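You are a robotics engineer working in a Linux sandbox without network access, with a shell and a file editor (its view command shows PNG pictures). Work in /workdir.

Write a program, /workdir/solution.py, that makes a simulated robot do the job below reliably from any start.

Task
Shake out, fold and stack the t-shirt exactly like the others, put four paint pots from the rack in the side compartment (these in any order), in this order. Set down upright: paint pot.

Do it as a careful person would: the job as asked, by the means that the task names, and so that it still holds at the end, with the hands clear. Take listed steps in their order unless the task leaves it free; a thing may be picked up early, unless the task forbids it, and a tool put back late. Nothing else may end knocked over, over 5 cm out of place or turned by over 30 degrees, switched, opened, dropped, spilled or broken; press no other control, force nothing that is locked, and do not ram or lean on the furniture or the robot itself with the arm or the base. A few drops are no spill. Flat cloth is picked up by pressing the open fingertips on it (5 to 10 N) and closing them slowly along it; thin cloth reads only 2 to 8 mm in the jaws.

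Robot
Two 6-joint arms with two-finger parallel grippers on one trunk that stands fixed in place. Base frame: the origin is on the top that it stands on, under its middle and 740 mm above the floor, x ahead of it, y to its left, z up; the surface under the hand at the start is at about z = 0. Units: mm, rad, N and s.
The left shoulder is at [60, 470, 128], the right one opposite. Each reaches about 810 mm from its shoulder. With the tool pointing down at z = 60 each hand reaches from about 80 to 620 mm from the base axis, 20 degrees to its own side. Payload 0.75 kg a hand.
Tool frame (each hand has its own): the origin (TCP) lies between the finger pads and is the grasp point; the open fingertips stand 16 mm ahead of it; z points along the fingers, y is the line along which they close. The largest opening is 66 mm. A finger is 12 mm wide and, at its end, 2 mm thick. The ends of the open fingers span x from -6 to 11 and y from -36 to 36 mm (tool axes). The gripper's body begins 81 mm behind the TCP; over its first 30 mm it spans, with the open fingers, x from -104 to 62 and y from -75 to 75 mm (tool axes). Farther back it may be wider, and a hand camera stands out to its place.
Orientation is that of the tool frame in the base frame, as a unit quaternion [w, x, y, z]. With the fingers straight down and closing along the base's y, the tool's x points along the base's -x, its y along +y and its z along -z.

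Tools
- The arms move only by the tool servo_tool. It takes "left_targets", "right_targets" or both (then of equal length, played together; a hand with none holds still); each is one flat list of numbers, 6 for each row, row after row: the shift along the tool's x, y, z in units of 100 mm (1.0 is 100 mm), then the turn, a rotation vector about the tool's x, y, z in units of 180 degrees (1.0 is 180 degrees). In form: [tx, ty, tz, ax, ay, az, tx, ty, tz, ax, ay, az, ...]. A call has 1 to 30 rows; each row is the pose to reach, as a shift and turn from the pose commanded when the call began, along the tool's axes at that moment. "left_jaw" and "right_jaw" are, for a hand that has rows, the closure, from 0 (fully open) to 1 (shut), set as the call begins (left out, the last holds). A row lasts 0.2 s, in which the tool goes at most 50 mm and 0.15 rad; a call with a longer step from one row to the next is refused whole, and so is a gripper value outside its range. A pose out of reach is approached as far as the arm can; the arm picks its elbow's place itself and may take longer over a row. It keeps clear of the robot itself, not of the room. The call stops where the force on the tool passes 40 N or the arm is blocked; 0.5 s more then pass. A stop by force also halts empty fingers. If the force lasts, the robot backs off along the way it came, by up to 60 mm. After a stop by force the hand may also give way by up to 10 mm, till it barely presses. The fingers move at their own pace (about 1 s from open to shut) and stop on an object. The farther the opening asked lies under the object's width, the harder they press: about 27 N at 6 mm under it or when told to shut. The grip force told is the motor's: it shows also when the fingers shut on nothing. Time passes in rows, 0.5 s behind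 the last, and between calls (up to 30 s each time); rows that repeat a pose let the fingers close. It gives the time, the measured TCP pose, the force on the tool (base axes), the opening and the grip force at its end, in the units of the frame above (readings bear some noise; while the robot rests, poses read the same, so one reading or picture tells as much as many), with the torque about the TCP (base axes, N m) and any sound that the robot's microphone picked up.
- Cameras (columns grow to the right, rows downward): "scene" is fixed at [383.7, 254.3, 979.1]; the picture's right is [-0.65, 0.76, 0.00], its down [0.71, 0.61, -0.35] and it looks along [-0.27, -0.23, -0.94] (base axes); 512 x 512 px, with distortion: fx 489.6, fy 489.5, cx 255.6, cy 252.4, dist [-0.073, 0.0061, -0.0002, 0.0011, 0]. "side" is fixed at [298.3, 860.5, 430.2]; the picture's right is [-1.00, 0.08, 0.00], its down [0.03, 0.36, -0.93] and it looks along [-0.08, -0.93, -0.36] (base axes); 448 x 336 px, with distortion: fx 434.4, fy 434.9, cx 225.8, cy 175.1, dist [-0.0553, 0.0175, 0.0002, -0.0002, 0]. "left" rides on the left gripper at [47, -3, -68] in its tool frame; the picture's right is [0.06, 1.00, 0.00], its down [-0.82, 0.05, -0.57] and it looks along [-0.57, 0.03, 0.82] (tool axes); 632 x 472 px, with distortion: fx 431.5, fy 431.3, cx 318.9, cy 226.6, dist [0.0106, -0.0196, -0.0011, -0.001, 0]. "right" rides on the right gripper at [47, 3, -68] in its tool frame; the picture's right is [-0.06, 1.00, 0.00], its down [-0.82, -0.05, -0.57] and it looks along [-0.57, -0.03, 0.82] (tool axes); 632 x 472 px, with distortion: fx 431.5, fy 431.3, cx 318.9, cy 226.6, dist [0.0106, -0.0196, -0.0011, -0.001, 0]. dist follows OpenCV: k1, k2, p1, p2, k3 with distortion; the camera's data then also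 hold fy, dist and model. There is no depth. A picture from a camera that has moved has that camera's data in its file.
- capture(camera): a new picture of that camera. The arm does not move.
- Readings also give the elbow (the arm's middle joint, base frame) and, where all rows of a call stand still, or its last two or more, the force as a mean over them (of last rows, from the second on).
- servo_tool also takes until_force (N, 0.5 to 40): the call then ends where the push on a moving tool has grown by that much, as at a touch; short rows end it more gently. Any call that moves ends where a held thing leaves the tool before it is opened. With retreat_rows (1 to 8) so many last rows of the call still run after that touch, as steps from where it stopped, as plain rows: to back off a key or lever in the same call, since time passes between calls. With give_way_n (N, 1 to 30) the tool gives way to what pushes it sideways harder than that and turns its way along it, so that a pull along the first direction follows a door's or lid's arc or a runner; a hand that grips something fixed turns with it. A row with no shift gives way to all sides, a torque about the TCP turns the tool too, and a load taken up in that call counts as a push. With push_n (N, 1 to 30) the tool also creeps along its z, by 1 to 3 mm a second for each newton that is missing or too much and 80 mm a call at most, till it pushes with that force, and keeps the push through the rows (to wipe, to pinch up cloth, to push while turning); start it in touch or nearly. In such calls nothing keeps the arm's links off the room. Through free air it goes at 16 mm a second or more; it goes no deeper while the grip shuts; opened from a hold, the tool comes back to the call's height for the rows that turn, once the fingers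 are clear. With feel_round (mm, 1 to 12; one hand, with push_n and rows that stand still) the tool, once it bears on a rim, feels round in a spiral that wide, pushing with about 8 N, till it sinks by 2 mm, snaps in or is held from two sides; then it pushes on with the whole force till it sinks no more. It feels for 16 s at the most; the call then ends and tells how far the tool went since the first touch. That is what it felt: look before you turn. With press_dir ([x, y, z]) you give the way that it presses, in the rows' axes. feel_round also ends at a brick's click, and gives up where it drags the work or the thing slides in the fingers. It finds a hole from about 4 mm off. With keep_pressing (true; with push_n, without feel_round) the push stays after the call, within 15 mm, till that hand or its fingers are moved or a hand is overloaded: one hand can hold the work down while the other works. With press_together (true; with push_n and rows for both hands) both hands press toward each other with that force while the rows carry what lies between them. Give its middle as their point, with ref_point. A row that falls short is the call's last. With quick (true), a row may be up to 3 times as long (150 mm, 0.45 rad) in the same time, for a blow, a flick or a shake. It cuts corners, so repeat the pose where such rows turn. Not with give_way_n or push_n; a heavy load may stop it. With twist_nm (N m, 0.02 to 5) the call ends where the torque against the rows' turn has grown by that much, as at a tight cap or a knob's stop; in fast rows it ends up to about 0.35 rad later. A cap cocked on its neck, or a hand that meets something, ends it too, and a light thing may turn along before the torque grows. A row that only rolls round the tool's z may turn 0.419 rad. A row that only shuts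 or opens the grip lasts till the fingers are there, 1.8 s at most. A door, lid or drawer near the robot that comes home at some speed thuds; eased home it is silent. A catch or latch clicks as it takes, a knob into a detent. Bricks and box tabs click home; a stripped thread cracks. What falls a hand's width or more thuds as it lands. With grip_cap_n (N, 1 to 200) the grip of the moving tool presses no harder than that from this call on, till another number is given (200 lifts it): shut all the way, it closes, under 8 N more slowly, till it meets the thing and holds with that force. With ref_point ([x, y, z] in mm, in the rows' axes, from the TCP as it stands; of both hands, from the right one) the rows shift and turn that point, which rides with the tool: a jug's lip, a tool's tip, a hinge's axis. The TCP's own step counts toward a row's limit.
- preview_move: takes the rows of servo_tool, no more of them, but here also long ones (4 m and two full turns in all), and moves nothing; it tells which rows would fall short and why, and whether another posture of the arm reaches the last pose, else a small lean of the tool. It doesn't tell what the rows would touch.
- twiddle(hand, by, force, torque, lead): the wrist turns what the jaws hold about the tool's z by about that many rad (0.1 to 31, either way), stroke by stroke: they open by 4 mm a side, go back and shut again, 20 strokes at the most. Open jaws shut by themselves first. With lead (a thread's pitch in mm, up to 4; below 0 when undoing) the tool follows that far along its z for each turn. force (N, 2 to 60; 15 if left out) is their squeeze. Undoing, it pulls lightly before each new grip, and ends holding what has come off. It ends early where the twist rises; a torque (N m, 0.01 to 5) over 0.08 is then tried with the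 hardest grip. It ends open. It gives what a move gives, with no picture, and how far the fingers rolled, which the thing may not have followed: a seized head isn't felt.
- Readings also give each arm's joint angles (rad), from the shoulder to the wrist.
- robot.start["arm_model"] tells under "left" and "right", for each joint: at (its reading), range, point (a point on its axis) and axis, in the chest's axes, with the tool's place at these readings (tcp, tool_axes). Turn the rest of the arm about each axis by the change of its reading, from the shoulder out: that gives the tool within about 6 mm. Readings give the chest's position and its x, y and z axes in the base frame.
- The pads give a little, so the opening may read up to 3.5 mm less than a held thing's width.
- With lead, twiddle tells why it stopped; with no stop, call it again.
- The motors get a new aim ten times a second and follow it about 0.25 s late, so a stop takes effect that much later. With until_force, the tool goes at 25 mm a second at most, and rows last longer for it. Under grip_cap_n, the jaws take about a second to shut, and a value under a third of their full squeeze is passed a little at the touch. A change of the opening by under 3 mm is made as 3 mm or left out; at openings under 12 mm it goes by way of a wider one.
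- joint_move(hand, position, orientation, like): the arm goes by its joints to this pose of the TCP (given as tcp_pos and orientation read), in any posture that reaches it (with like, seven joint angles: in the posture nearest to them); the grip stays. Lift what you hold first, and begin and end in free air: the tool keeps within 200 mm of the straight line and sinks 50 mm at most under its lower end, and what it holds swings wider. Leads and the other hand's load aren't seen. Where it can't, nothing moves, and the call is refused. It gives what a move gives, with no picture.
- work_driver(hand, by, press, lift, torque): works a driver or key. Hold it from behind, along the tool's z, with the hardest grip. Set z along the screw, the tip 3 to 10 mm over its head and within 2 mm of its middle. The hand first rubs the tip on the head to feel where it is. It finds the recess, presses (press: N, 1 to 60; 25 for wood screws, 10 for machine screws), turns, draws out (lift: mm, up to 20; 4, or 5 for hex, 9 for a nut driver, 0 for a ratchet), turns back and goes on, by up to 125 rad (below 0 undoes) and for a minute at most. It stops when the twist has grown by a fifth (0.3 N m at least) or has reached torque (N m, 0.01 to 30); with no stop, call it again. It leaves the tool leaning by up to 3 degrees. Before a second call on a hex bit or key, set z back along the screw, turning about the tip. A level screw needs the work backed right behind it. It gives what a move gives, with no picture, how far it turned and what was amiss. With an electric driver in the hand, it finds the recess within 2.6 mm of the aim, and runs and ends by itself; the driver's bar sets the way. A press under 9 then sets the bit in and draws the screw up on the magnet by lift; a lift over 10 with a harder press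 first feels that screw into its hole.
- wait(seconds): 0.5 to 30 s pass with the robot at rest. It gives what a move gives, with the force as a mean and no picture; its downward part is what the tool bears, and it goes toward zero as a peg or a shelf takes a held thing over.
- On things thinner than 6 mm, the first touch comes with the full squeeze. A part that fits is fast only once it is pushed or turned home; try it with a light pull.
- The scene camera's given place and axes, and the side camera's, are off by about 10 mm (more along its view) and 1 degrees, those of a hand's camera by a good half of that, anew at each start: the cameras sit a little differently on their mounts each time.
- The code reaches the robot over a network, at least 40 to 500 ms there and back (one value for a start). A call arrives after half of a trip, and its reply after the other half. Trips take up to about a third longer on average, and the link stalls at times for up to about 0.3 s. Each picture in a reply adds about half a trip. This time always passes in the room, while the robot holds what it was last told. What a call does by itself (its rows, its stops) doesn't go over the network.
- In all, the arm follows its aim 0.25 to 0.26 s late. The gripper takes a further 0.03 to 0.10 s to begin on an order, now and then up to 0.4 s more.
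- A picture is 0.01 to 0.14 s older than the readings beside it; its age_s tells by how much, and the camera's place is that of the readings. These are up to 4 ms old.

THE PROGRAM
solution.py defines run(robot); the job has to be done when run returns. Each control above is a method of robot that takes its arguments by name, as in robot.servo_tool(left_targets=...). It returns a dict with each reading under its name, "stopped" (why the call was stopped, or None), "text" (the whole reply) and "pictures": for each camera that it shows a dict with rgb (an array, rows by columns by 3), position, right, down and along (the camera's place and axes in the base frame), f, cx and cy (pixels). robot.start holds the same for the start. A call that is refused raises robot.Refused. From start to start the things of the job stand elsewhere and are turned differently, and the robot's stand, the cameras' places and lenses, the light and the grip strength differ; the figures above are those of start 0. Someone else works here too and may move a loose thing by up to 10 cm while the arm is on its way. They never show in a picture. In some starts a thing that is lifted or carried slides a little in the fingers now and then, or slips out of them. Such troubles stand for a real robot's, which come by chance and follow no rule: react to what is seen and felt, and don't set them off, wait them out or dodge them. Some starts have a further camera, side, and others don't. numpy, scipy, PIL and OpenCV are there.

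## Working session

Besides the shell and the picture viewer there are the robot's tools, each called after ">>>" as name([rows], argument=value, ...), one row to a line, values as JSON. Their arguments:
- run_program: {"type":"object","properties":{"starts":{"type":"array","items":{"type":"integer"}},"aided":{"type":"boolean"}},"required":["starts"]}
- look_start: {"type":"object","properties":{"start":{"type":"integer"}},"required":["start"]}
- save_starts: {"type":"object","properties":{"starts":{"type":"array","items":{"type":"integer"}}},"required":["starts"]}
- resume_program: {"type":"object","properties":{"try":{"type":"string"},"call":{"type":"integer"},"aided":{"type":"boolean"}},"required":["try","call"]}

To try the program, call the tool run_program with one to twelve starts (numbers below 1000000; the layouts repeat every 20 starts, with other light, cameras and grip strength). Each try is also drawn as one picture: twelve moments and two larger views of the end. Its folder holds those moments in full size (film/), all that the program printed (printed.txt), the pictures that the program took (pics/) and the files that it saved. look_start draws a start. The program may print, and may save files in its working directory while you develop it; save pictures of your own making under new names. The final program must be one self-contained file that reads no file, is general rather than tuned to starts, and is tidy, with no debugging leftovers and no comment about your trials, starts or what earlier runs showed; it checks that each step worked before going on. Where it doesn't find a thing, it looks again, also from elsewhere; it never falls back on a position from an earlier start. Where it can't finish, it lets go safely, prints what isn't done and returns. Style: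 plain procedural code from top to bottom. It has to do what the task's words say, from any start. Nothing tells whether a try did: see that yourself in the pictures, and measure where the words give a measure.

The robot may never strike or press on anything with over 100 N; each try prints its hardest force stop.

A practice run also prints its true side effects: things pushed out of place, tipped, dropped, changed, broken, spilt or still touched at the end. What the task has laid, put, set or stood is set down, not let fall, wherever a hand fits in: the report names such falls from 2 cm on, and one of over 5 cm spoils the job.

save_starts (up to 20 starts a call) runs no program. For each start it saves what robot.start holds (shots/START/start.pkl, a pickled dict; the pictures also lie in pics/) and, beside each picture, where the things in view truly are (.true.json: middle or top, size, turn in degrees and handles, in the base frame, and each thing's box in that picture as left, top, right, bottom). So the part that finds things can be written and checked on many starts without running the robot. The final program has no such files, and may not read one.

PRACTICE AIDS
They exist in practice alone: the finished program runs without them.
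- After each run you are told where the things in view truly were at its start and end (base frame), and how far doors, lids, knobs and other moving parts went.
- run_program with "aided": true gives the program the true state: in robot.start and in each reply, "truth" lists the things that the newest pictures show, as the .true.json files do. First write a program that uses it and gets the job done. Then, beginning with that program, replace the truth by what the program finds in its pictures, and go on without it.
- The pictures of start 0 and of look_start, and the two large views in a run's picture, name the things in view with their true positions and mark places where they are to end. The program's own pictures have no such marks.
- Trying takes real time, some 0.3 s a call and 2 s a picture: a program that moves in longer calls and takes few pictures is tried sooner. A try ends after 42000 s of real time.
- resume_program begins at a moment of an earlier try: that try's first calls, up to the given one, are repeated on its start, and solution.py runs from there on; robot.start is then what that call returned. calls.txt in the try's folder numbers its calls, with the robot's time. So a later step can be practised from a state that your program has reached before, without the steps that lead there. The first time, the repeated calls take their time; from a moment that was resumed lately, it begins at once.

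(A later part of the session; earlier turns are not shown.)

View /workdir/v/b.png

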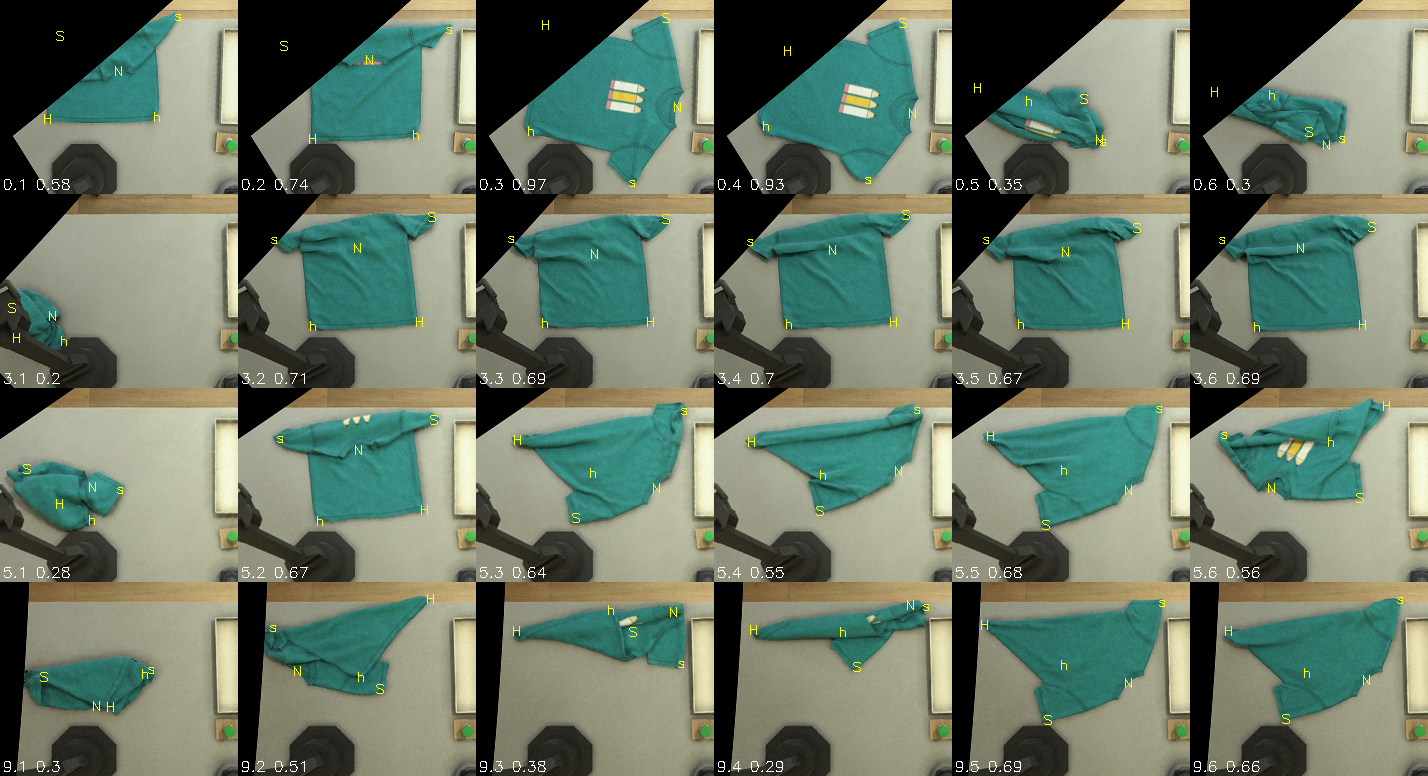

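View /workdir/start0/pics/000_scene.png

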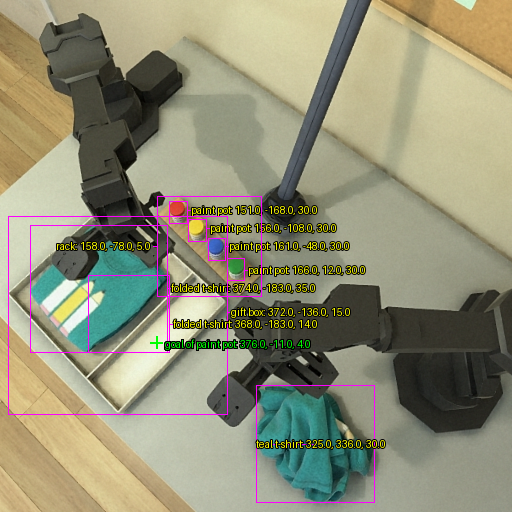

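View /workdir/v/c.png

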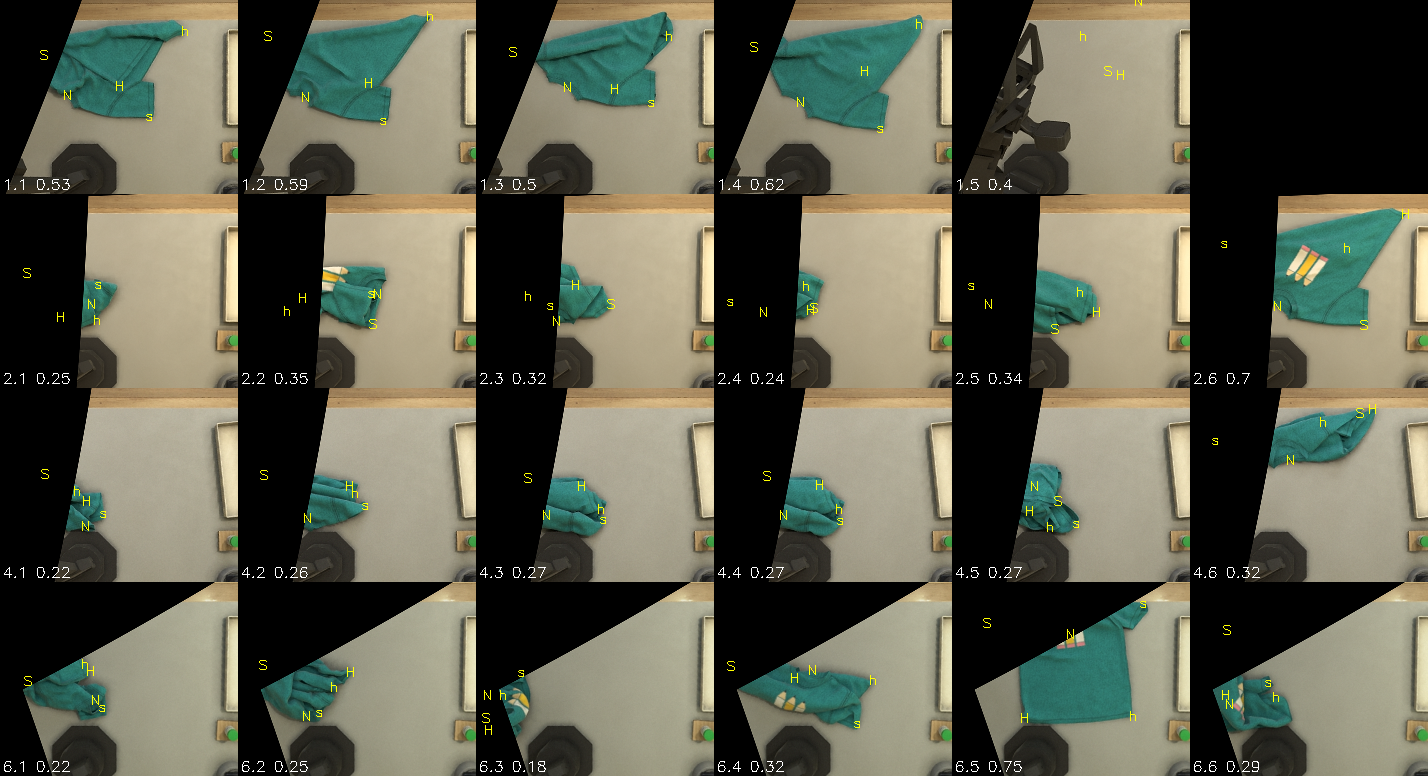

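View /workdir/v/a.png

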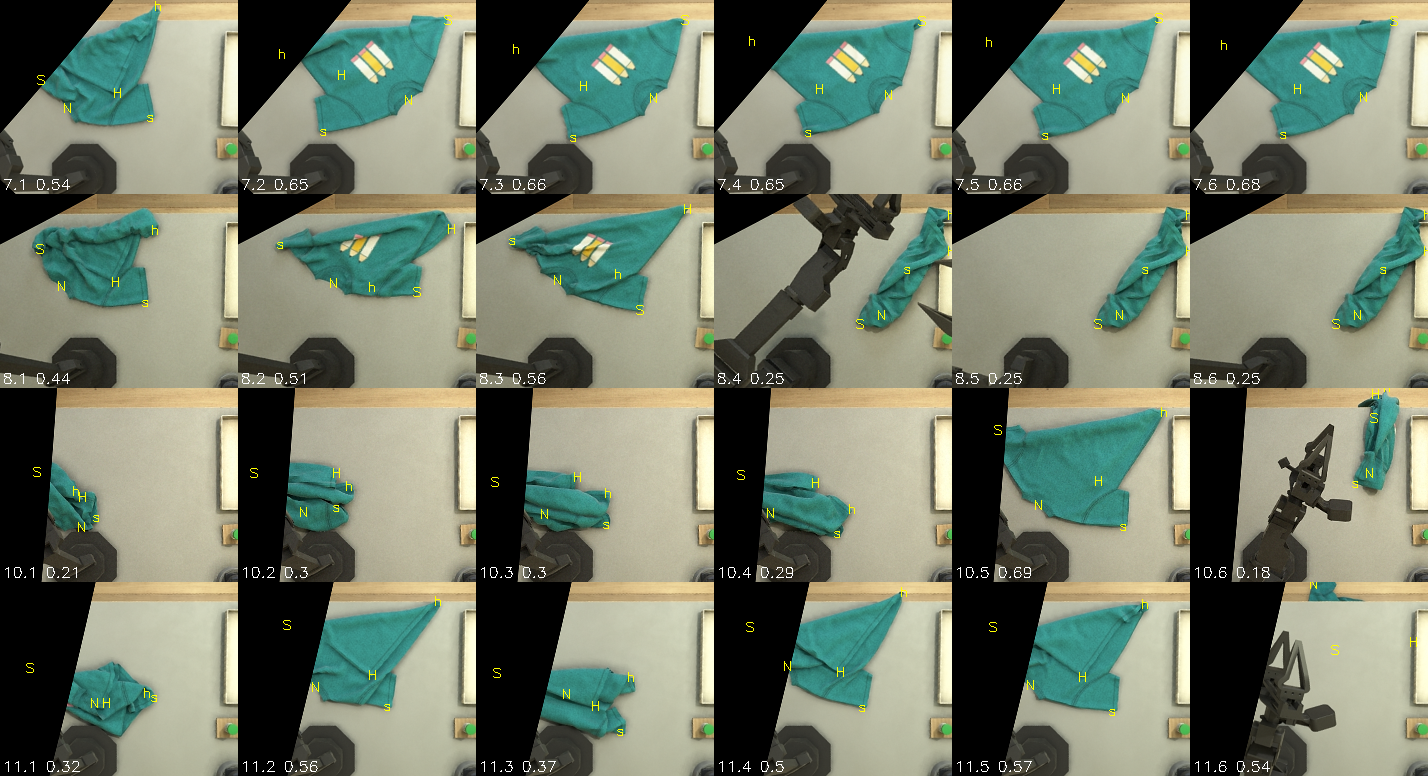

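```bash
cd /workdir && grep -n "ROUND 3" -A32 runs/007_start8/log.txt | cut -c1-230; echo; cat runs/007_start*/text.txt | grep -v "^clock\|^left_\|^right_\|^chest" | sed 's/^#[0-9]* //' | sed 's/[-0-9.]\+/N/g' | sort | uniq -c | sort -rn | head -30 | cut -c1-400
```

```text
113:ROUND 3 0.56 print 1586
114-   exposed [0.24, 1.0, 0.35, 0.31]
115-#85[4s] t=165.8  | l [560  89  57] e=[-3  3 13] a=1 F=[-1  2  2] w=38.1 | r [260 214  57] e=[ 0 -4 13] a=1 F=[-1 -2  1] w=37.8
116-#86[7s] t=167.2  | l [562  88  15] e=[-5  4 11] a=2 F=[-17  13   4] w=37.8 | r [261 219  16] e=[ 0 -4 13] a=1 F=[ -5 -17   5] w=37.8
117-   pinch miss ('right', [0.6, 0.1, -6.2], 3.9) ('left', [-1.8, 1.4, -6.6], 1.9)
118-#87[13s] t=168.2  | l [563  87  15] e=[-3  3 18] a=1 F=[-1  2  9] w=37.8 | r [262 221  15] e=[ 1 -2 18] a=1 F=[-1 -3  6] w=38.1
119-   pinch miss ('right', [1.4, 2.3, -6.4], 4.5) ('left', [-0.3, 0.1, -6.7], 7.2)
120-#88[28s] t=169.8  | l [569  88  14] e=[ 3  4 18] a=0 F=[-1  2  5] w=4.8 | r [268 220  16] e=[ 7 -3 18] a=0 F=[0 0 6] w=2.9
121-   span (np.float64(335.1308711343179), np.float64(-24.543391603376193))
122-  !! out of reach left [550.  -8. 581.] 31
123-  !! out of reach left [550.  -8. 581.] 31
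124-  !! out of reach left [556.  -4. 581.] 32
125-  !! out of reach left [562.   1. 581.] 33
126-  !! out of reach left [568.   6. 581.] 34
127-  !! out of reach left [574.  11. 581.] 35
128-  !! out of reach left [580.  16. 581.] 36
129-  !! out of reach left [586.  21. 581.] 37
130-  !! out of reach left [592.  26. 581.] 38
131-  !! out of reach left [598.  31. 581.] 39
132-  !! out of reach left [603.  36. 581.] 40
133-  !! out of reach left [609.  40. 581.] 42
134-  !! out of reach left [615.  45. 581.] 43
135-  !! out of reach left [621.  50. 581.] 45
136-  !! out of reach left [621.  50. 581.] 45
137-  !! out of reach left [625.  55. 581.] 45
138-  !! out of reach left [630.  61. 581.] 45
139-  !! out of reach left [634.  66. 581.] 45
140-  !! out of reach left [638.  71. 581.] 46
141-  !! out of reach left [642.  76. 581.] 46
142-  !! out of reach left [646.  81. 581.] 47
143-  !! out of reach left [651.  87. 581.] 47
144-  !! out of reach left [655.  92. 581.] 48
145-  !! out of reach left [659.  97. 581.] 48

   1092 clock: N
    925 left joints allow a turn about the tool's z of: [N, N]
    654 right joints allow a turn about the tool's z of: [N, N]
     14 left hand out of reach, approached as far as the arm can: row N (row N: the arm is stretched; short by N mm and N rad)
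      5 right hand out of reach, approached as far as the arm can: row N (row N: joint N at its end (N is at the shoulder); short by N mm and N rad)
      4 right hand out of reach, approached as far as the arm can: row N (row N: the arm can't take that pose from this posture; short by N mm and N rad)
      4 left hand out of reach, approached as far as the arm can: row N (row N: joint N at its end (N is at the shoulder); short by N mm and N rad)
      2 stopped in row N (right hand): the held thing left the tool; the commanded pose is now the measured one
      2 right hand out of reach, approached as far as the arm can: row N (row N: the arm would meet the robot's body; short by N mm and N rad)
      1 right hand out of reach, approached as far as the arm can: row N (row N: the arm is stretched; short by N mm and N rad)
      1 left hand out of reach, approached as far as the arm can: row N (row N: the arm can't take that pose from this posture; short by N mm and N rad)
```

```bash
cd /workdir && sed -n 1,75p runs/007_start4/log.txt | cut -c1-200; sed -n 86,93p runs/007_start0/calls.txt | cut -c1-150
```

```text
#1[3s] jump t=3.4  | l [401 659 341] e=[ 1 -1  1] a=1 F=[-10  -6 -10] w=65.9 | r [342 -82 232] e=[0 0 0] a=0 F=[ 0  0 -1] w=65.9 [-0.504, 0.223, 0.0, 0.887, -0.005, 2.047, -2.354]
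#2[1s] jump t=5.4  | l [402 659 341] e=[ 2 -1  1] a=1 F=[-5 -4 -6] w=65.9 | r [ 282 -428  280] e=[2 2 0] a=1 F=[5 2 5] w=65.9 [0.183, -0.415, 0.0, 1.806, 0.002, 1.765, -0.161]
#3[1s] t=6.3  | l [402 659 341] e=[ 2 -1  1] a=1 F=[-5 -3 -5] w=65.9 | r [ 281 -429  279] e=[ 1  1 -1] a=1 F=[5 2 5] w=65.9
#4 cap scene TRUE [[365, 266, 2], [353, 348, 5], [394, 387, 1], [301, 234, 1]] [273, 422, 9] 0.17 88.0
#5 cap left TRUE [[365, 266, 2], [353, 348, 5], [394, 387, 1], [301, 234, 1]] [273, 422, 9] 0.17 88.0
ROUND 0 0.17 print 0
   exposed [0.74, 1.0, 0.71, 0.66]
#6[8s] t=10.8  | l [308 244  48] e=[1 0 7] a=1 F=[2 0 4] w=38.0 | r [ 281 -429  279] e=[ 1  1 -1] a=1 F=[5 1 3] w=65.9
#7[27s] t=11.9  | l [309 243  23] e=[ 2  0 12] a=0 F=[ 0  1 18] w=37.8 | r [ 281 -429  279] e=[ 1  1 -1] a=1 F=[5 1 3] w=65.9
   pinch miss ('left', [1.3, -0.6, 4.0], 14.1)
#8[73s] t=14.0  | l [311 243  23] e=[ 5  0 12] a=1 F=[ 0  2 14] w=3.8 | r [ 281 -429  279] e=[ 1  1 -1] a=1 F=[2 0 2] w=65.9
#9[120s] t=18.3  | l [219 126 640] e=[ 4 -4  0] a=2 F=[ 0  4 -9] w=3.2 | r [ 281 -429  278] e=[ 1  1 -2] a=1 F=[2 0 1] w=65.9
#10 cap side TRUE [[260, 68, 398], [247, 90, 396], [185, 100, 302], [281, 68, 594]] [179, 37, 396] 0.09 668.0
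#11[58s] t=21.5  | l [218 126 641] e=[ 3 -4  1] a=2 F=[ -5   5 -18] w=3.2 | r [ 280 -429  278] e=[ 0  1 -2] a=1 F=[2 1 1] w=65.9
#12 cap side TRUE [[257, 73, 395], [244, 95, 393], [182, 115, 300], [279, 69, 591]] [175, 48, 392] 0.09 666.0
#13[108s] t=26.7  | l [326 662  49] e=[-4 -8  4] a=2 F=[-6 -5  0] w=3.0 | r [ 280 -429  278] e=[ 0  1 -2] a=1 F=[1 1 1] w=65.9
#14 cap scene TRUE [[256, 468, 19], [290, 492, 9], [217, 409, 2], [344, 605, 65]] [179, 470, 27] 0.22 79.0
tip [206. 410.] 263.44592474548136
#15[36s] t=28.3  | l [327 664  48] e=[-3 -6  3] a=1 F=[-5 -5  0] w=42.0 | r [ 280 -429  278] e=[ 0  1 -2] a=1 F=[1 0 1] w=65.9
#16[33s] t=29.8  | l [329 669 184] e=[-1 -1 -6] a=2 F=[ 0 -1 -5] w=42.0 | r [ 280 -429  278] e=[ 0  1 -2] a=1 F=[0 0 0] w=65.9
#17[55s] t=32.8  | l [399 662 340] e=[-1  2  0] a=2 F=[-11  -6 -11] w=65.9 | r [ 280 -429  278] e=[ 0  1 -2] a=1 F=[0 0 1] w=65.9
#18 cap scene TRUE [[256, 465, 17], [289, 494, 7], [217, 409, 2], [343, 599, 64]] [178, 469, 26] 0.22 76.0
#19 cap left TRUE [[256, 465, 17], [289, 494, 7], [217, 409, 2], [343, 599, 64]] [178, 469, 26] 0.22 76.0
ROUND 1 0.22 print 0
   exposed [0.89, 0.38, 0.37, 0.0]
#20[91s] t=38.8  | l [336 590  47] e=[ 1 -5  6] a=0 F=[0 2 3] w=38.0 | r [ 280 -430  278] e=[ 0  0 -2] a=1 F=[1 0 0] w=65.9
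#21[33s] t=39.9  | l [338 594  25] e=[ 5 -6 13] a=1 F=[-1 -4 28] w=37.8 | r [ 280 -430  278] e=[ 0  0 -2] a=1 F=[0 1 0] w=65.9
   pinch miss ('left', [4.1, -0.8, 6.2], 24.9)
#22[96s] t=42.0  | l [335 607  25] e=[ 2  7 13] a=2 F=[-2  3 29] w=4.2 | r [ 280 -430  278] e=[ 0  0 -2] a=1 F=[1 0 0] w=65.9
#23[129s] t=47.5  | l [218 124 639] e=[ 4 -6 -1] a=2 F=[ 3 -5 13] w=3.4 | r [ 280 -430  278] e=[ 0  0 -2] a=1 F=[1 0 0] w=65.9
#24 cap side TRUE [[253, 38, 375], [246, 103, 262], [221, 45, 275], [236, 113, 642]] [178, 117, 433] 0.11 647.0
#25[56s] t=50.6  | l [215 120 636] e=[  0 -10  -4] a=1 F=[ -3   5 -16] w=3.4 | r [ 280 -430  278] e=[ 0  0 -2] a=1 F=[1 0 1] w=65.9
#26 cap side TRUE [[247, 35, 371], [234, 101, 258], [213, 45, 272], [232, 109, 639]] [171, 115, 430] 0.1 645.0
#27[83s] t=55.8  | l [323 660  49] e=[ -7 -10   4] a=1 F=[-6 -5  0] w=3.4 | r [ 280 -430  278] e=[ 0  0 -2] a=1 F=[0 1 0] w=65.9
#28 cap scene TRUE [[305, 389, 17], [283, 368, 2], [245, 334, 10], [334, 653, 43]] [201, 521, 2] 0.26 58.0
tip [246. 334.] 320.93070798241905
#29[17s] t=57.7  | l [324 661  48] e=[-6 -9  3] a=1 F=[-4 -5  0] w=42.4 | r [ 280 -430  278] e=[ 0  0 -2] a=1 F=[0 0 0] w=65.9
#30[18s] t=59.1  | l [327 664 183] e=[-3 -6 -7] a=2 F=[ 0 -1 -4] w=42.4 | r [ 280 -430  278] e=[ 0  0 -2] a=1 F=[0 1 0] w=65.9
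#31[38s] t=62.1  | l [399 660 339] e=[-1  0 -1] a=1 F=[-11  -5 -10] w=65.9 | r [ 280 -430  279] e=[ 0  0 -1] a=1 F=[0 0 0] w=65.9
#32 cap scene TRUE [[304, 388, 15], [283, 368, 2], [244, 333, 8], [339, 660, 43]] [201, 521, 2] 0.26 62.0
#33 cap left TRUE [[304, 388, 15], [283, 368, 2], [244, 333, 8], [339, 660, 43]] [201, 521, 2] 0.26 62.0
ROUND 2 0.26 print 0
   exposed [0.63, 0.58, 0.24, 0.0]
#34[56s] t=68.2  | l [334 652  47] e=[-2  1  6] a=0 F=[1 0 3] w=38.0 | r [ 280 -430  279] e=[ 0  0 -1] a=1 F=[0 0 1] w=65.9
#35[16s] t=69.3  | l [336 653  21] e=[-1  4  8] a=0 F=[ 0  1 10] w=37.8 | r [ 280 -430  279] e=[ 0  0 -1] a=1 F=[0 1 0] w=65.9
   pinch miss ('left', [0.2, 2.3, 1.7], 7.5)
#36[110s] t=75.0  | l [338 650  20] e=[1 1 8] a=0 F=[ 1  0 10] w=4.0 | r [ 280 -430  279] e=[ 0  0 -1] a=1 F=[0 0 0] w=65.9
#37[62s] t=80.5  | l [221 125 638] e=[ 6 -5 -2] a=2 F=[ 4 -4 11] w=3.0 | r [ 280 -430  279] e=[ 0  0 -1] a=1 F=[0 0 0] w=65.9
#38 cap side TRUE [[225, 35, 372], [193, 94, 248], [180, 62, 258], [307, 82, 529]] [214, 155, 412] 0.12 632.0
#39[50s] t=83.7  | l [218 125 646] e=[ 3 -5  6] a=2 F=[ -4   5 -18] w=3.0 | r [ 280 -430  279] e=[ 0  0 -1] a=1 F=[ 0 -1  0] w=65.9
#40 cap side TRUE [[211, 40, 380], [191, 103, 255], [176, 73, 258], [292, 103, 512]] [212, 161, 419] 0.12 640.0
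#41[91s] t=88.9  | l [322 660  51] e=[ -8 -10   6] a=1 F=[-6 -5  0] w=3.0 | r [ 280 -430  279] e=[ 0  0 -1] a=1 F=[0 0 0] w=65.9
#42 cap scene TRUE [[307, 407, 12], [230, 342, 2], [199, 333, 5], [331, 576, 1]] [212, 517, 5] 0.26 68.0
tip [190. 334.] 335.6924924154373
#43[27s] t=90.5  | l [324 661  51] e=[-6 -9  6] a=1 F=[-5 -5  0] w=42.2 | r [ 280 -430  279] e=[ 0  0 -1] a=1 F=[0 0 0] w=65.9
#44[24s] t=92.0  | l [328 664 184] e=[-2 -6 -6] a=2 F=[ 0  0 -5] w=42.2 | r [ 280 -430  279] e=[ 0  0 -1] a=1 F=[0 0 0] w=65.9
#45[43s] t=94.9  | l [399 661 340] e=[-1  1  0] a=2 F=[-11  -5 -11] w=65.9 | r [ 280 -430  279] e=[ 0  0 -1] a=1 F=[-1  0  0] w=65.9
#46 cap scene TRUE [[306, 406, 12], [230, 342, 2], [198, 333, 3], [331, 576, 1]] [212, 517, 5] 0.27 68.0
#47 cap left TRUE [[306, 406, 12], [230, 342, 2], [198, 333, 3], [331, 576, 1]] [212, 517, 5] 0.27 67.0
ROUND 3 0.27 print 0
   exposed [0.68, 0.6, 0.41, 0.0]
#48[60s] t=100.8  | l [321 567  43] e=[-3 -2  2] a=1 F=[2 0 3] w=38.0 | r [ 280 -430  279] e=[ 0  0 -1] a=1 F=[0 0 0] w=65.9
#49[15s] t=102.0  | l [327 570  21] e=[ 0 -1  4] a=0 F=[1 1 7] w=38.0 | r [ 280 -430  279] e=[ 0  0 -1] a=1 F=[0 0 0] w=65.9
   pinch miss ('left', [2.6, 0.6, 2.0], 3.7)
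#50[13s] t=102.9  | l [327 570  20] e=[0 0 5] a=1 F=[ 0  0 13] w=38.2 | r [ 280 -430  279] e=[ 0  0 -1] a=1 F=[0 0 0] w=65.9
   pinch miss ('left', [3.0, 1.1, 0.8], 9.6)
#51[87s] t=108.5  | l [327 575  20] e=[0 4 6] a=1 F=[ 0  3 11] w=0.0 | r [ 280 -430  279] e=[ 0  0 -1] a=1 F=[0 0 0] w=65.9
#52[74s] t=113.7  | l [217 126 638] e=[ 2 -4 -2] a=2 F=[ 0  0 -2] w=0.0 | r [ 280 -430  279] e=[ 0  0 -1] a=1 F=[0 0 0] w=65.9
#53 cap side TRUE [[310, 406, 9], [230, 342, 2], [198, 333, 2], [334, 567, 1]] [212, 517, 5] 0.27 63.0
#54[46s] t=116.7  | l [214 126 643] e=[-1 -4  3] a=1 F=[ -1   7 -16] w=0.0 | r [ 280 -430  279] e=[ 0  0 -1] a=1 F=[0 0 0] w=65.9
#55 cap side TRUE [[310, 406, 9], [230, 342, 2], [198, 333, 2], [334, 567, 1]] [212, 517, 5] 0.27 63.0
#56[87s] t=121.9  | l [324 663  47] e=[-6 -7  2] a=1 F=[-6 -6  0] w=0.0 | r [ 280 -430  279] e=[ 0  0 -1] a=1 F=[1 0 0] w=65.9
#57 cap scene TRUE [[310, 406, 9], [230, 342, 2], [198, 333, 3], [335, 568, 1]] [212, 517, 5] 0.27 61.0
tip [190. 332.] 341.39251025622406
#58[25s] t=123.5  | l [325 664  46] e=[-5 -6  1] a=1 F=[-4 -5  0] w=42.4 | r [ 280 -430  279] e=[ 0  0 -1] a=1 F=[0 0 0] w=65.9
86 168.9 s servo_tool
87 169.8 s servo_tool
88 172.0 s servo_tool
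89 176.8 s servo_tool
90 176.9 s capture
91 179.6 s servo_tool
92 179.7 s capture
93 184.5 s servo_tool
```

```bash
cd /workdir && for d in runs/007_start*; do awk -v d=$d '/^#[0-9]+ /{n=$1} /out of reach|stopped in/{print d,n,$0}' $d/text.txt | cut -c1-220; done; grep -n "ROUND" runs/007_start0/log.txt; sed -n 1,30p runs/007_start0/text.txt
```

```text
runs/007_start1 #122 left hand out of reach, approached as far as the arm can: row 21 (row 21: the arm is stretched; short by 30.0 mm and 0.052 rad)
runs/007_start1 #123 left hand out of reach, approached as far as the arm can: row 3 (row 3: the arm is stretched; short by 7.0 mm and 0.105 rad)
runs/007_start1 #126 left hand out of reach, approached as far as the arm can: row 1 (row 1: the arm is stretched; short by 9.0 mm and 0.087 rad)
runs/007_start1 #129 right hand out of reach, approached as far as the arm can: row 18 (row 18: the arm would meet the robot's body; short by 19.0 mm and 0.07 rad)
runs/007_start10 #91 left hand out of reach, approached as far as the arm can: row 20 (row 20: the arm is stretched; short by 21.0 mm and 0.035 rad)
runs/007_start10 #95 left hand out of reach, approached as far as the arm can: row 1 (row 1: the arm is stretched; short by 7.0 mm and 0.087 rad)
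runs/007_start10 #98 right hand out of reach, approached as far as the arm can: row 18 (row 18: the arm would meet the robot's body; short by 33.0 mm and 0.105 rad)
runs/007_start11 #124 left hand out of reach, approached as far as the arm can: row 24 (row 24: the arm is stretched; short by 22.0 mm and 0.052 rad)
runs/007_start11 #126 left hand out of reach, approached as far as the arm can: row 1 (row 1: the arm is stretched; short by 67.0 mm and 0.0 rad)
runs/007_start11 #128 right hand out of reach, approached as far as the arm can: row 2 (row 2: the arm can't take that pose from this posture; short by 6.0 mm and 0.052 rad)
runs/007_start3 #25 stopped in row 4 (right hand): the held thing left the tool; the commanded pose is now the measured one
runs/007_start6 #54 stopped in row 4 (right hand): the held thing left the tool; the commanded pose is now the measured one
runs/007_start8 #89 left hand out of reach, approached as far as the arm can: row 16 (row 16: the arm is stretched; short by 16.0 mm and 0.017 rad)
runs/007_start8 #90 left hand out of reach, approached as far as the arm can: row 3 (row 3: the arm is stretched; short by 7.0 mm and 0.105 rad)
runs/007_start8 #93 left hand out of reach, approached as far as the arm can: row 1 (row 1: the arm is stretched; short by 9.0 mm and 0.087 rad)
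runs/007_start8 #96 right hand out of reach, approached as far as the arm can: row 1 (row 1: the arm can't take that pose from this posture; short by 19.0 mm and 0.105 rad)
runs/007_start8 #99 right hand out of reach, approached as far as the arm can: row 1 (row 1: the arm can't take that pose from this posture; short by 45.0 mm and 0.07 rad)
runs/007_start8 #100 right hand out of reach, approached as far as the arm can: row 1 (row 1: the arm can't take that pose from this posture; short by 13.0 mm and 0.035 rad)
runs/007_start8 #107 left hand out of reach, approached as far as the arm can: row 6 (row 6: the arm can't take that pose from this posture; short by 14.0 mm and 0.07 rad)
runs/007_start8 #108 right hand out of reach, approached as far as the arm can: row 14 (row 14: joint 6 at its end (1 is at the shoulder); short by 7.0 mm and 0.07 rad)
runs/007_start8 #109 right hand out of reach, approached as far as the arm can: row 1 (row 1: joint 6 at its end (1 is at the shoulder); short by 71.0 mm and 0.017 rad)
runs/007_start8 #111 left hand out of reach, approached as far as the arm can: row 5 (row 5: joint 6 at its end (1 is at the shoulder); short by 19.0 mm and 0.14 rad)
runs/007_start8 #114 right hand out of reach, approached as far as the arm can: row 3 (row 3: the arm is stretched; short by 10.0 mm and 0.052 rad)
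runs/007_start8 #117 right hand out of reach, approached as far as the arm can: row 1 (row 1: joint 5 at its end (1 is at the shoulder); short by 9.0 mm and 0.017 rad)
runs/007_start8 #118 left hand out of reach, approached as far as the arm can: row 10 (row 10: joint 6 at its end (1 is at the shoulder); short by 12.0 mm and 0.07 rad)
runs/007_start8 #119 left hand out of reach, approached as far as the arm can: row 1 (row 1: joint 6 at its end (1 is at the shoulder); short by 18.0 mm and 0.0 rad)
runs/007_start8 #126 left hand out of reach, approached as far as the arm can: row 1 (row 1: the arm is stretched; short by 46.0 mm and 0.0 rad)
runs/007_start8 #127 left hand out of reach, approached as far as the arm can: row 1 (row 1: the arm is stretched; short by 28.0 mm and 0.122 rad)
runs/007_start8 #128 left hand out of reach, approached as far as the arm can: row 1 (row 1: the arm is stretched; short by 76.0 mm and 0.0 rad)
runs/007_start8 #130 left hand out of reach, approached as far as the arm can: row 1 (row 1: joint 6 at its end (1 is at the shoulder); short by 7.0 mm and 0.122 rad)
runs/007_start8 #132 left hand out of reach, approached as far as the arm can: row 1 (row 1: the arm is stretched; short by 33.0 mm and 0.0 rad)
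runs/007_start8 #132 right hand out of reach, approached as far as the arm can: row 1 (row 1: joint 5 at its end (1 is at the shoulder); short by 30.0 mm and 0.052 rad)
runs/007_start8 #133 right hand out of reach, approached as far as the arm can: row 1 (row 1: joint 5 at its end (1 is at the shoulder); short by 21.0 mm and 0.122 rad)
6:ROUND 0 0.18 print 1
43:ROUND 1 0.58 print 0
78:ROUND 2 0.74 print 150
97:ROUND 3 0.97 print 2253
115:ROUND 4 0.93 print 2299
133:ROUND 5 0.35 print 625
#3 clock: 6.1
left_tcp_pos: [400.8, 659.4, 342.2]
left_orientation: [0.001, 0.797, 0.604, -0.006]
left_contact_force: [-5.9, -4.1, -5.5]
left_mean force: [-6.33, -4.45, -5.47]
left_moment: [-0.01, 0.03, 0.15]
left_gripper_width: 66.0
left_grasp_force: 0.0
left_joint angles: [-0.51, 0.222, 0.0, 0.885, 0.003, 2.047, -2.353]
left_elbow: [168.0, 530.1, 408.1]
right_tcp_pos: [281.1, -428.6, 279.7]
right_orientation: [-0.005, -0.174, 0.985, 0.0]
right_contact_force: [5.7, 2.7, 5.3]
right_mean force: [6.04, 2.76, 5.48]
right_moment: [0.02, 0.08, -0.12]
right_gripper_width: 66.0
right_grasp_force: 0.0
right_joint angles: [0.185, -0.421, 0.0, 1.813, 0.0, 1.761, -0.166]
right_elbow: [-6.9, -483.0, 426.0]
left joints allow a turn about the tool's z of: [0.698, -5.411]
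right joints allow a turn about the tool's z of: [3.142, -2.793]
chest position: [0.0, 0.0, 128.0]
chest axes: [[1.0, 0.0, 0.0], [0.0, 1.0, 0.0], [0.0, 0.0, 1.0]]
#6 clock: 10.1
left_tcp_pos: [314.2, 242.9, 48.2]
left_orientation: [-0.004, 0.36, 0.933, 0.001]
left_contact_force: [1.3, 0.1, 2.9]
left_moment: [0.0, 0.07, -0.1]
left_gripper_width: 38.0
left_grasp_force: 0.1
```

```bash
cd /workdir && sed -n '/ROUND 2/,/ROUND 4/p' runs/007_start0/log.txt | cut -c1-200; sed -n 68,76p runs/007_start0/calls.txt; cat t_arm.py
```

```text
ROUND 2 0.74 print 150
   exposed [0.29, 0.34, 0.22, 0.0]
#59[3s] t=103.1  | l [203 185  47] e=[-1  2  6] a=1 F=[0 0 2] w=38.0 | r [520  72  54] e=[ 0 -4 10] a=1 F=[2 2 3] w=37.8
#60[5s] t=104.1  | l [204 182  19] e=[-1  1  6] a=0 F=[1 0 7] w=37.8 | r [523  76  23] e=[ 2 -6 17] a=1 F=[-12 -15   6] w=37.8
   pinch miss ('right', [2.6, -1.2, 1.0], 3.0) ('left', [0.3, -0.8, -0.4], 5.0)
#61[9s] t=104.9  | l [204 183  18] e=[-1  1  6] a=0 F=[0 0 7] w=37.8 | r [525  78  22] e=[ 4 -3 24] a=1 F=[2 3 9] w=37.8
   pinch miss ('right', [4.2, 1.0, 0.7], 6.0) ('left', [0.3, -0.7, -0.5], 5.5)
#62[24s] t=106.8  | l [206 184  18] e=[1 2 6] a=0 F=[-1  4  7] w=3.2 | r [526  76  22] e=[ 5 -5 23] a=0 F=[-10 -14   7] w=3.6
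   span (np.float64(331.45978362886564), np.float64(162.42657392120915))
#63[144s] t=113.7  | l [531 339 564] e=[-146   40    4] a=2 F=[-5  0 -4] w=2.8 | r [502   9 567] e=[-7 11  7] a=2 F=[2 0 3] w=3.0
#64[41s] t=115.6  | l [684 299 567] e=[7 0 7] a=2 F=[-11   5  -5] w=2.8 | r [513   6 564] e=[3 9 4] a=2 F=[-14 -15 -12] w=2.8
#65[35s] t=117.4  | l [684 298 564] e=[7 0 4] a=2 F=[-16   4 -11] w=2.8 | r [512   5 564] e=[3 7 4] a=2 F=[-14 -14 -11] w=2.8
#66 cap side TRUE [[760, 368, 297], [697, 296, 569], [527, 18, 569], [620, 132, 89]] [635, 108, 358] 0.13 595.0
#67[103s] t=123.1  | l [222 550  42] e=[-1 -2  0] a=1 F=[6 1 0] w=2.8 | r [ 54 245  46] e=[-1 -6  4] a=2 F=[  0 -23   0] w=2.8
#68[12s] t=124.5  | l [221 550  41] e=[-2 -2 -1] a=1 F=[ 1  0 -1] w=41.8 | r [ 54 248  48] e=[-1 -3  6] a=1 F=[ 0 -3  1] w=41.6
#69[3s] t=125.9  | l [220 550 181] e=[-3 -2 -6] a=2 F=[ 1  0 -4] w=41.8 | r [ 52 227 166] e=[ -3   0 -12] a=3 F=[ 0 19  0] w=41.6
#70[2s] t=129.9  | l [401 658 341] e=[ 1 -2  1] a=1 F=[-10  -5  -8] w=65.8 | r [ 278 -429  276] e=[-2  1 -4] a=1 F=[-3 -1 -6] w=65.6
#71 cap scene TRUE [[539, 522, 2], [199, 567, 2], [36, 238, 12], [562, 133, 4]] [275, 100, 2] 0.97 18.0
#72 cap left TRUE [[539, 522, 2], [199, 567, 2], [36, 238, 12], [562, 133, 4]] [275, 100, 2] 0.97 18.0
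ROUND 3 0.97 print 2253
   exposed [0.0, 0.43, 0.35, 0.32]
#73[3s] t=135.9  | l [215 555  43] e=[-2 -1  2] a=0 F=[0 2 3] w=37.8 | r [ 60 231  53] e=[ 4 -3  9] a=2 F=[ 0 -6  2] w=37.6
#74[6s] t=136.9  | l [217 556  20] e=[-2 -1  2] a=0 F=[0 1 5] w=37.6 | r [ 56 236  20] e=[ 5 -3 13] a=1 F=[0 0 4] w=37.6
   pinch miss ('right', [0.6, 0.7, -1.5], 2.6) ('left', [0.2, 0.2, 0.6], 2.1)
#75[8s] t=137.7  | l [218 556  19] e=[-2 -1  3] a=0 F=[-3  0 16] w=37.6 | r [ 56 238  20] e=[ 5 -1 20] a=0 F=[1 1 7] w=37.6
   pinch miss ('right', [0.8, 2.8, -1.9], 5.0) ('left', [0.7, 0.3, -0.4], 13.6)
#76[110s] t=143.2  | l [219 558  18] e=[0 1 3] a=0 F=[ 0  1 10] w=4.0 | r [ 56 238  19] e=[ 5  0 19] a=0 F=[0 0 7] w=3.6
   span (np.float64(360.69735628581935), np.float64(62.17313809592844))
#77[95s] t=149.2  | l [694 313 563] e=[9 0 3] a=3 F=[-15   5 -10] w=3.6 | r [515   4 562] e=[6 7 2] a=2 F=[-13 -14 -10] w=3.2
#78[31s] t=151.0  | l [693 312 566] e=[8 0 6] a=2 F=[-17   4 -10] w=3.6 | r [515   3 566] e=[6 5 6] a=2 F=[-14 -14 -12] w=3.2
#79 cap side TRUE [[654, 407, 305], [711, 314, 569], [537, 15, 553], [655, 143, 97]] [548, -4, 318] 0.14 593.0
#80[108s] t=156.7  | l [230 564  43] e=[ 0 -2  1] a=1 F=[4 0 1] w=3.6 | r [ 55 245  45] e=[ 0 -6  3] a=2 F=[  0 -23   1] w=3.0
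#81[30s] t=158.5  | l [229 564  42] e=[-1 -2  0] a=0 F=[ 0  2 -1] w=41.6 | r [ 55 247  45] e=[ 0 -3  3] a=2 F=[0 0 1] w=42.0
#82[17s] t=159.9  | l [227 563 181] e=[-3 -3 -6] a=1 F=[ 1 -1 -5] w=41.6 | r [ 53 226 161] e=[ -2  -1 -17] a=4 F=[ 0  0 -5] w=42.0
#83[50s] t=164.1  | l [400 661 341] e=[0 1 1] a=1 F=[-9 -5 -8] w=65.6 | r [ 277 -429  277] e=[-3  1 -3] a=1 F=[-6  0 -6] w=66.0
#84 cap scene TRUE [[456, 507, 1], [216, 575, 1], [45, 247, 11], [544, 137, 3]] [257, 109, 2] 0.93 34.0
#85 cap left TRUE [[456, 507, 1], [216, 575, 1], [45, 247, 11], [544, 137, 3]] [257, 109, 2] 0.93 34.0
ROUND 4 0.93 print 2299
68 124.5 s servo_tool
69 125.9 s servo_tool
70 129.9 s servo_tool
71 130.0 s capture
72 130.1 s capture
73 135.9 s servo_tool
74 136.9 s servo_tool
75 137.7 s servo_tool
76 143.2 s servo_tool
import json,pickle,numpy as np,glob,sys
from scipy.spatial.transform import Rotation as Rot
np.set_printoptions(linewidth=220,suppress=True,precision=0)
def model(s): return pickle.load(open(f'shots/{s%20}/start.pkl','rb'))['arm_model']
J=[0,1,3,4,5,6]
def fk(m,q):
    R=np.eye(3); t=np.zeros(3); ax=[];pt=[]
    for j in J:
        a=np.array(m['axis'][j]); p=np.array(m['point'][j])
        ax.append(R@a); pt.append(R@p+t)
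        r=Rot.from_rotvec(a*(q[j]-m['at'][j])).as_matrix()
        t=t+R@(p-r@p); R=R@r
    P=R@np.array(m['tcp'])+t; M=R@np.array(m['tool_axes']).T
    ax=np.array(ax); pt=np.array(pt)
    return P+[0,0,128],M,np.vstack([np.cross(ax,P-pt).T,ax.T])
def ik(m,q,P,M):
    q=np.array(q,float)
    for i in range(8):
        p,R,Jm=fk(m,q); e=np.r_[P-p,200*Rot.from_matrix(M@R.T).as_rotvec()]; Jm[3:]*=200
        q[J]+=np.linalg.solve(Jm.T@Jm+np.eye(6)*1,Jm.T@e)
    return q
if __name__=='__main__':
  for run in sys.argv[1:]:
    s=int(run.split('start')[1]); m=model(s); prev={}
    print(run)
    for h in('left','right'):
      for l in open(f'runs/{run}/arm.jsonl'):
        d=json.loads(l)
        if h not in d: continue
        P,M,p,o,q=d[h]; q=np.array(q); pf,Mf,_=fk(m[h],q); qc=ik(m[h],q,np.array(P),np.array(M))
        dq=(qc-prev.get(h,qc))[J]; prev[h]=qc
        print(h[0],np.array(P),'e',np.array(p)-P,'fk',pf-p,'dq',dq*1000,'err',(q-qc)[J]*1000)
```

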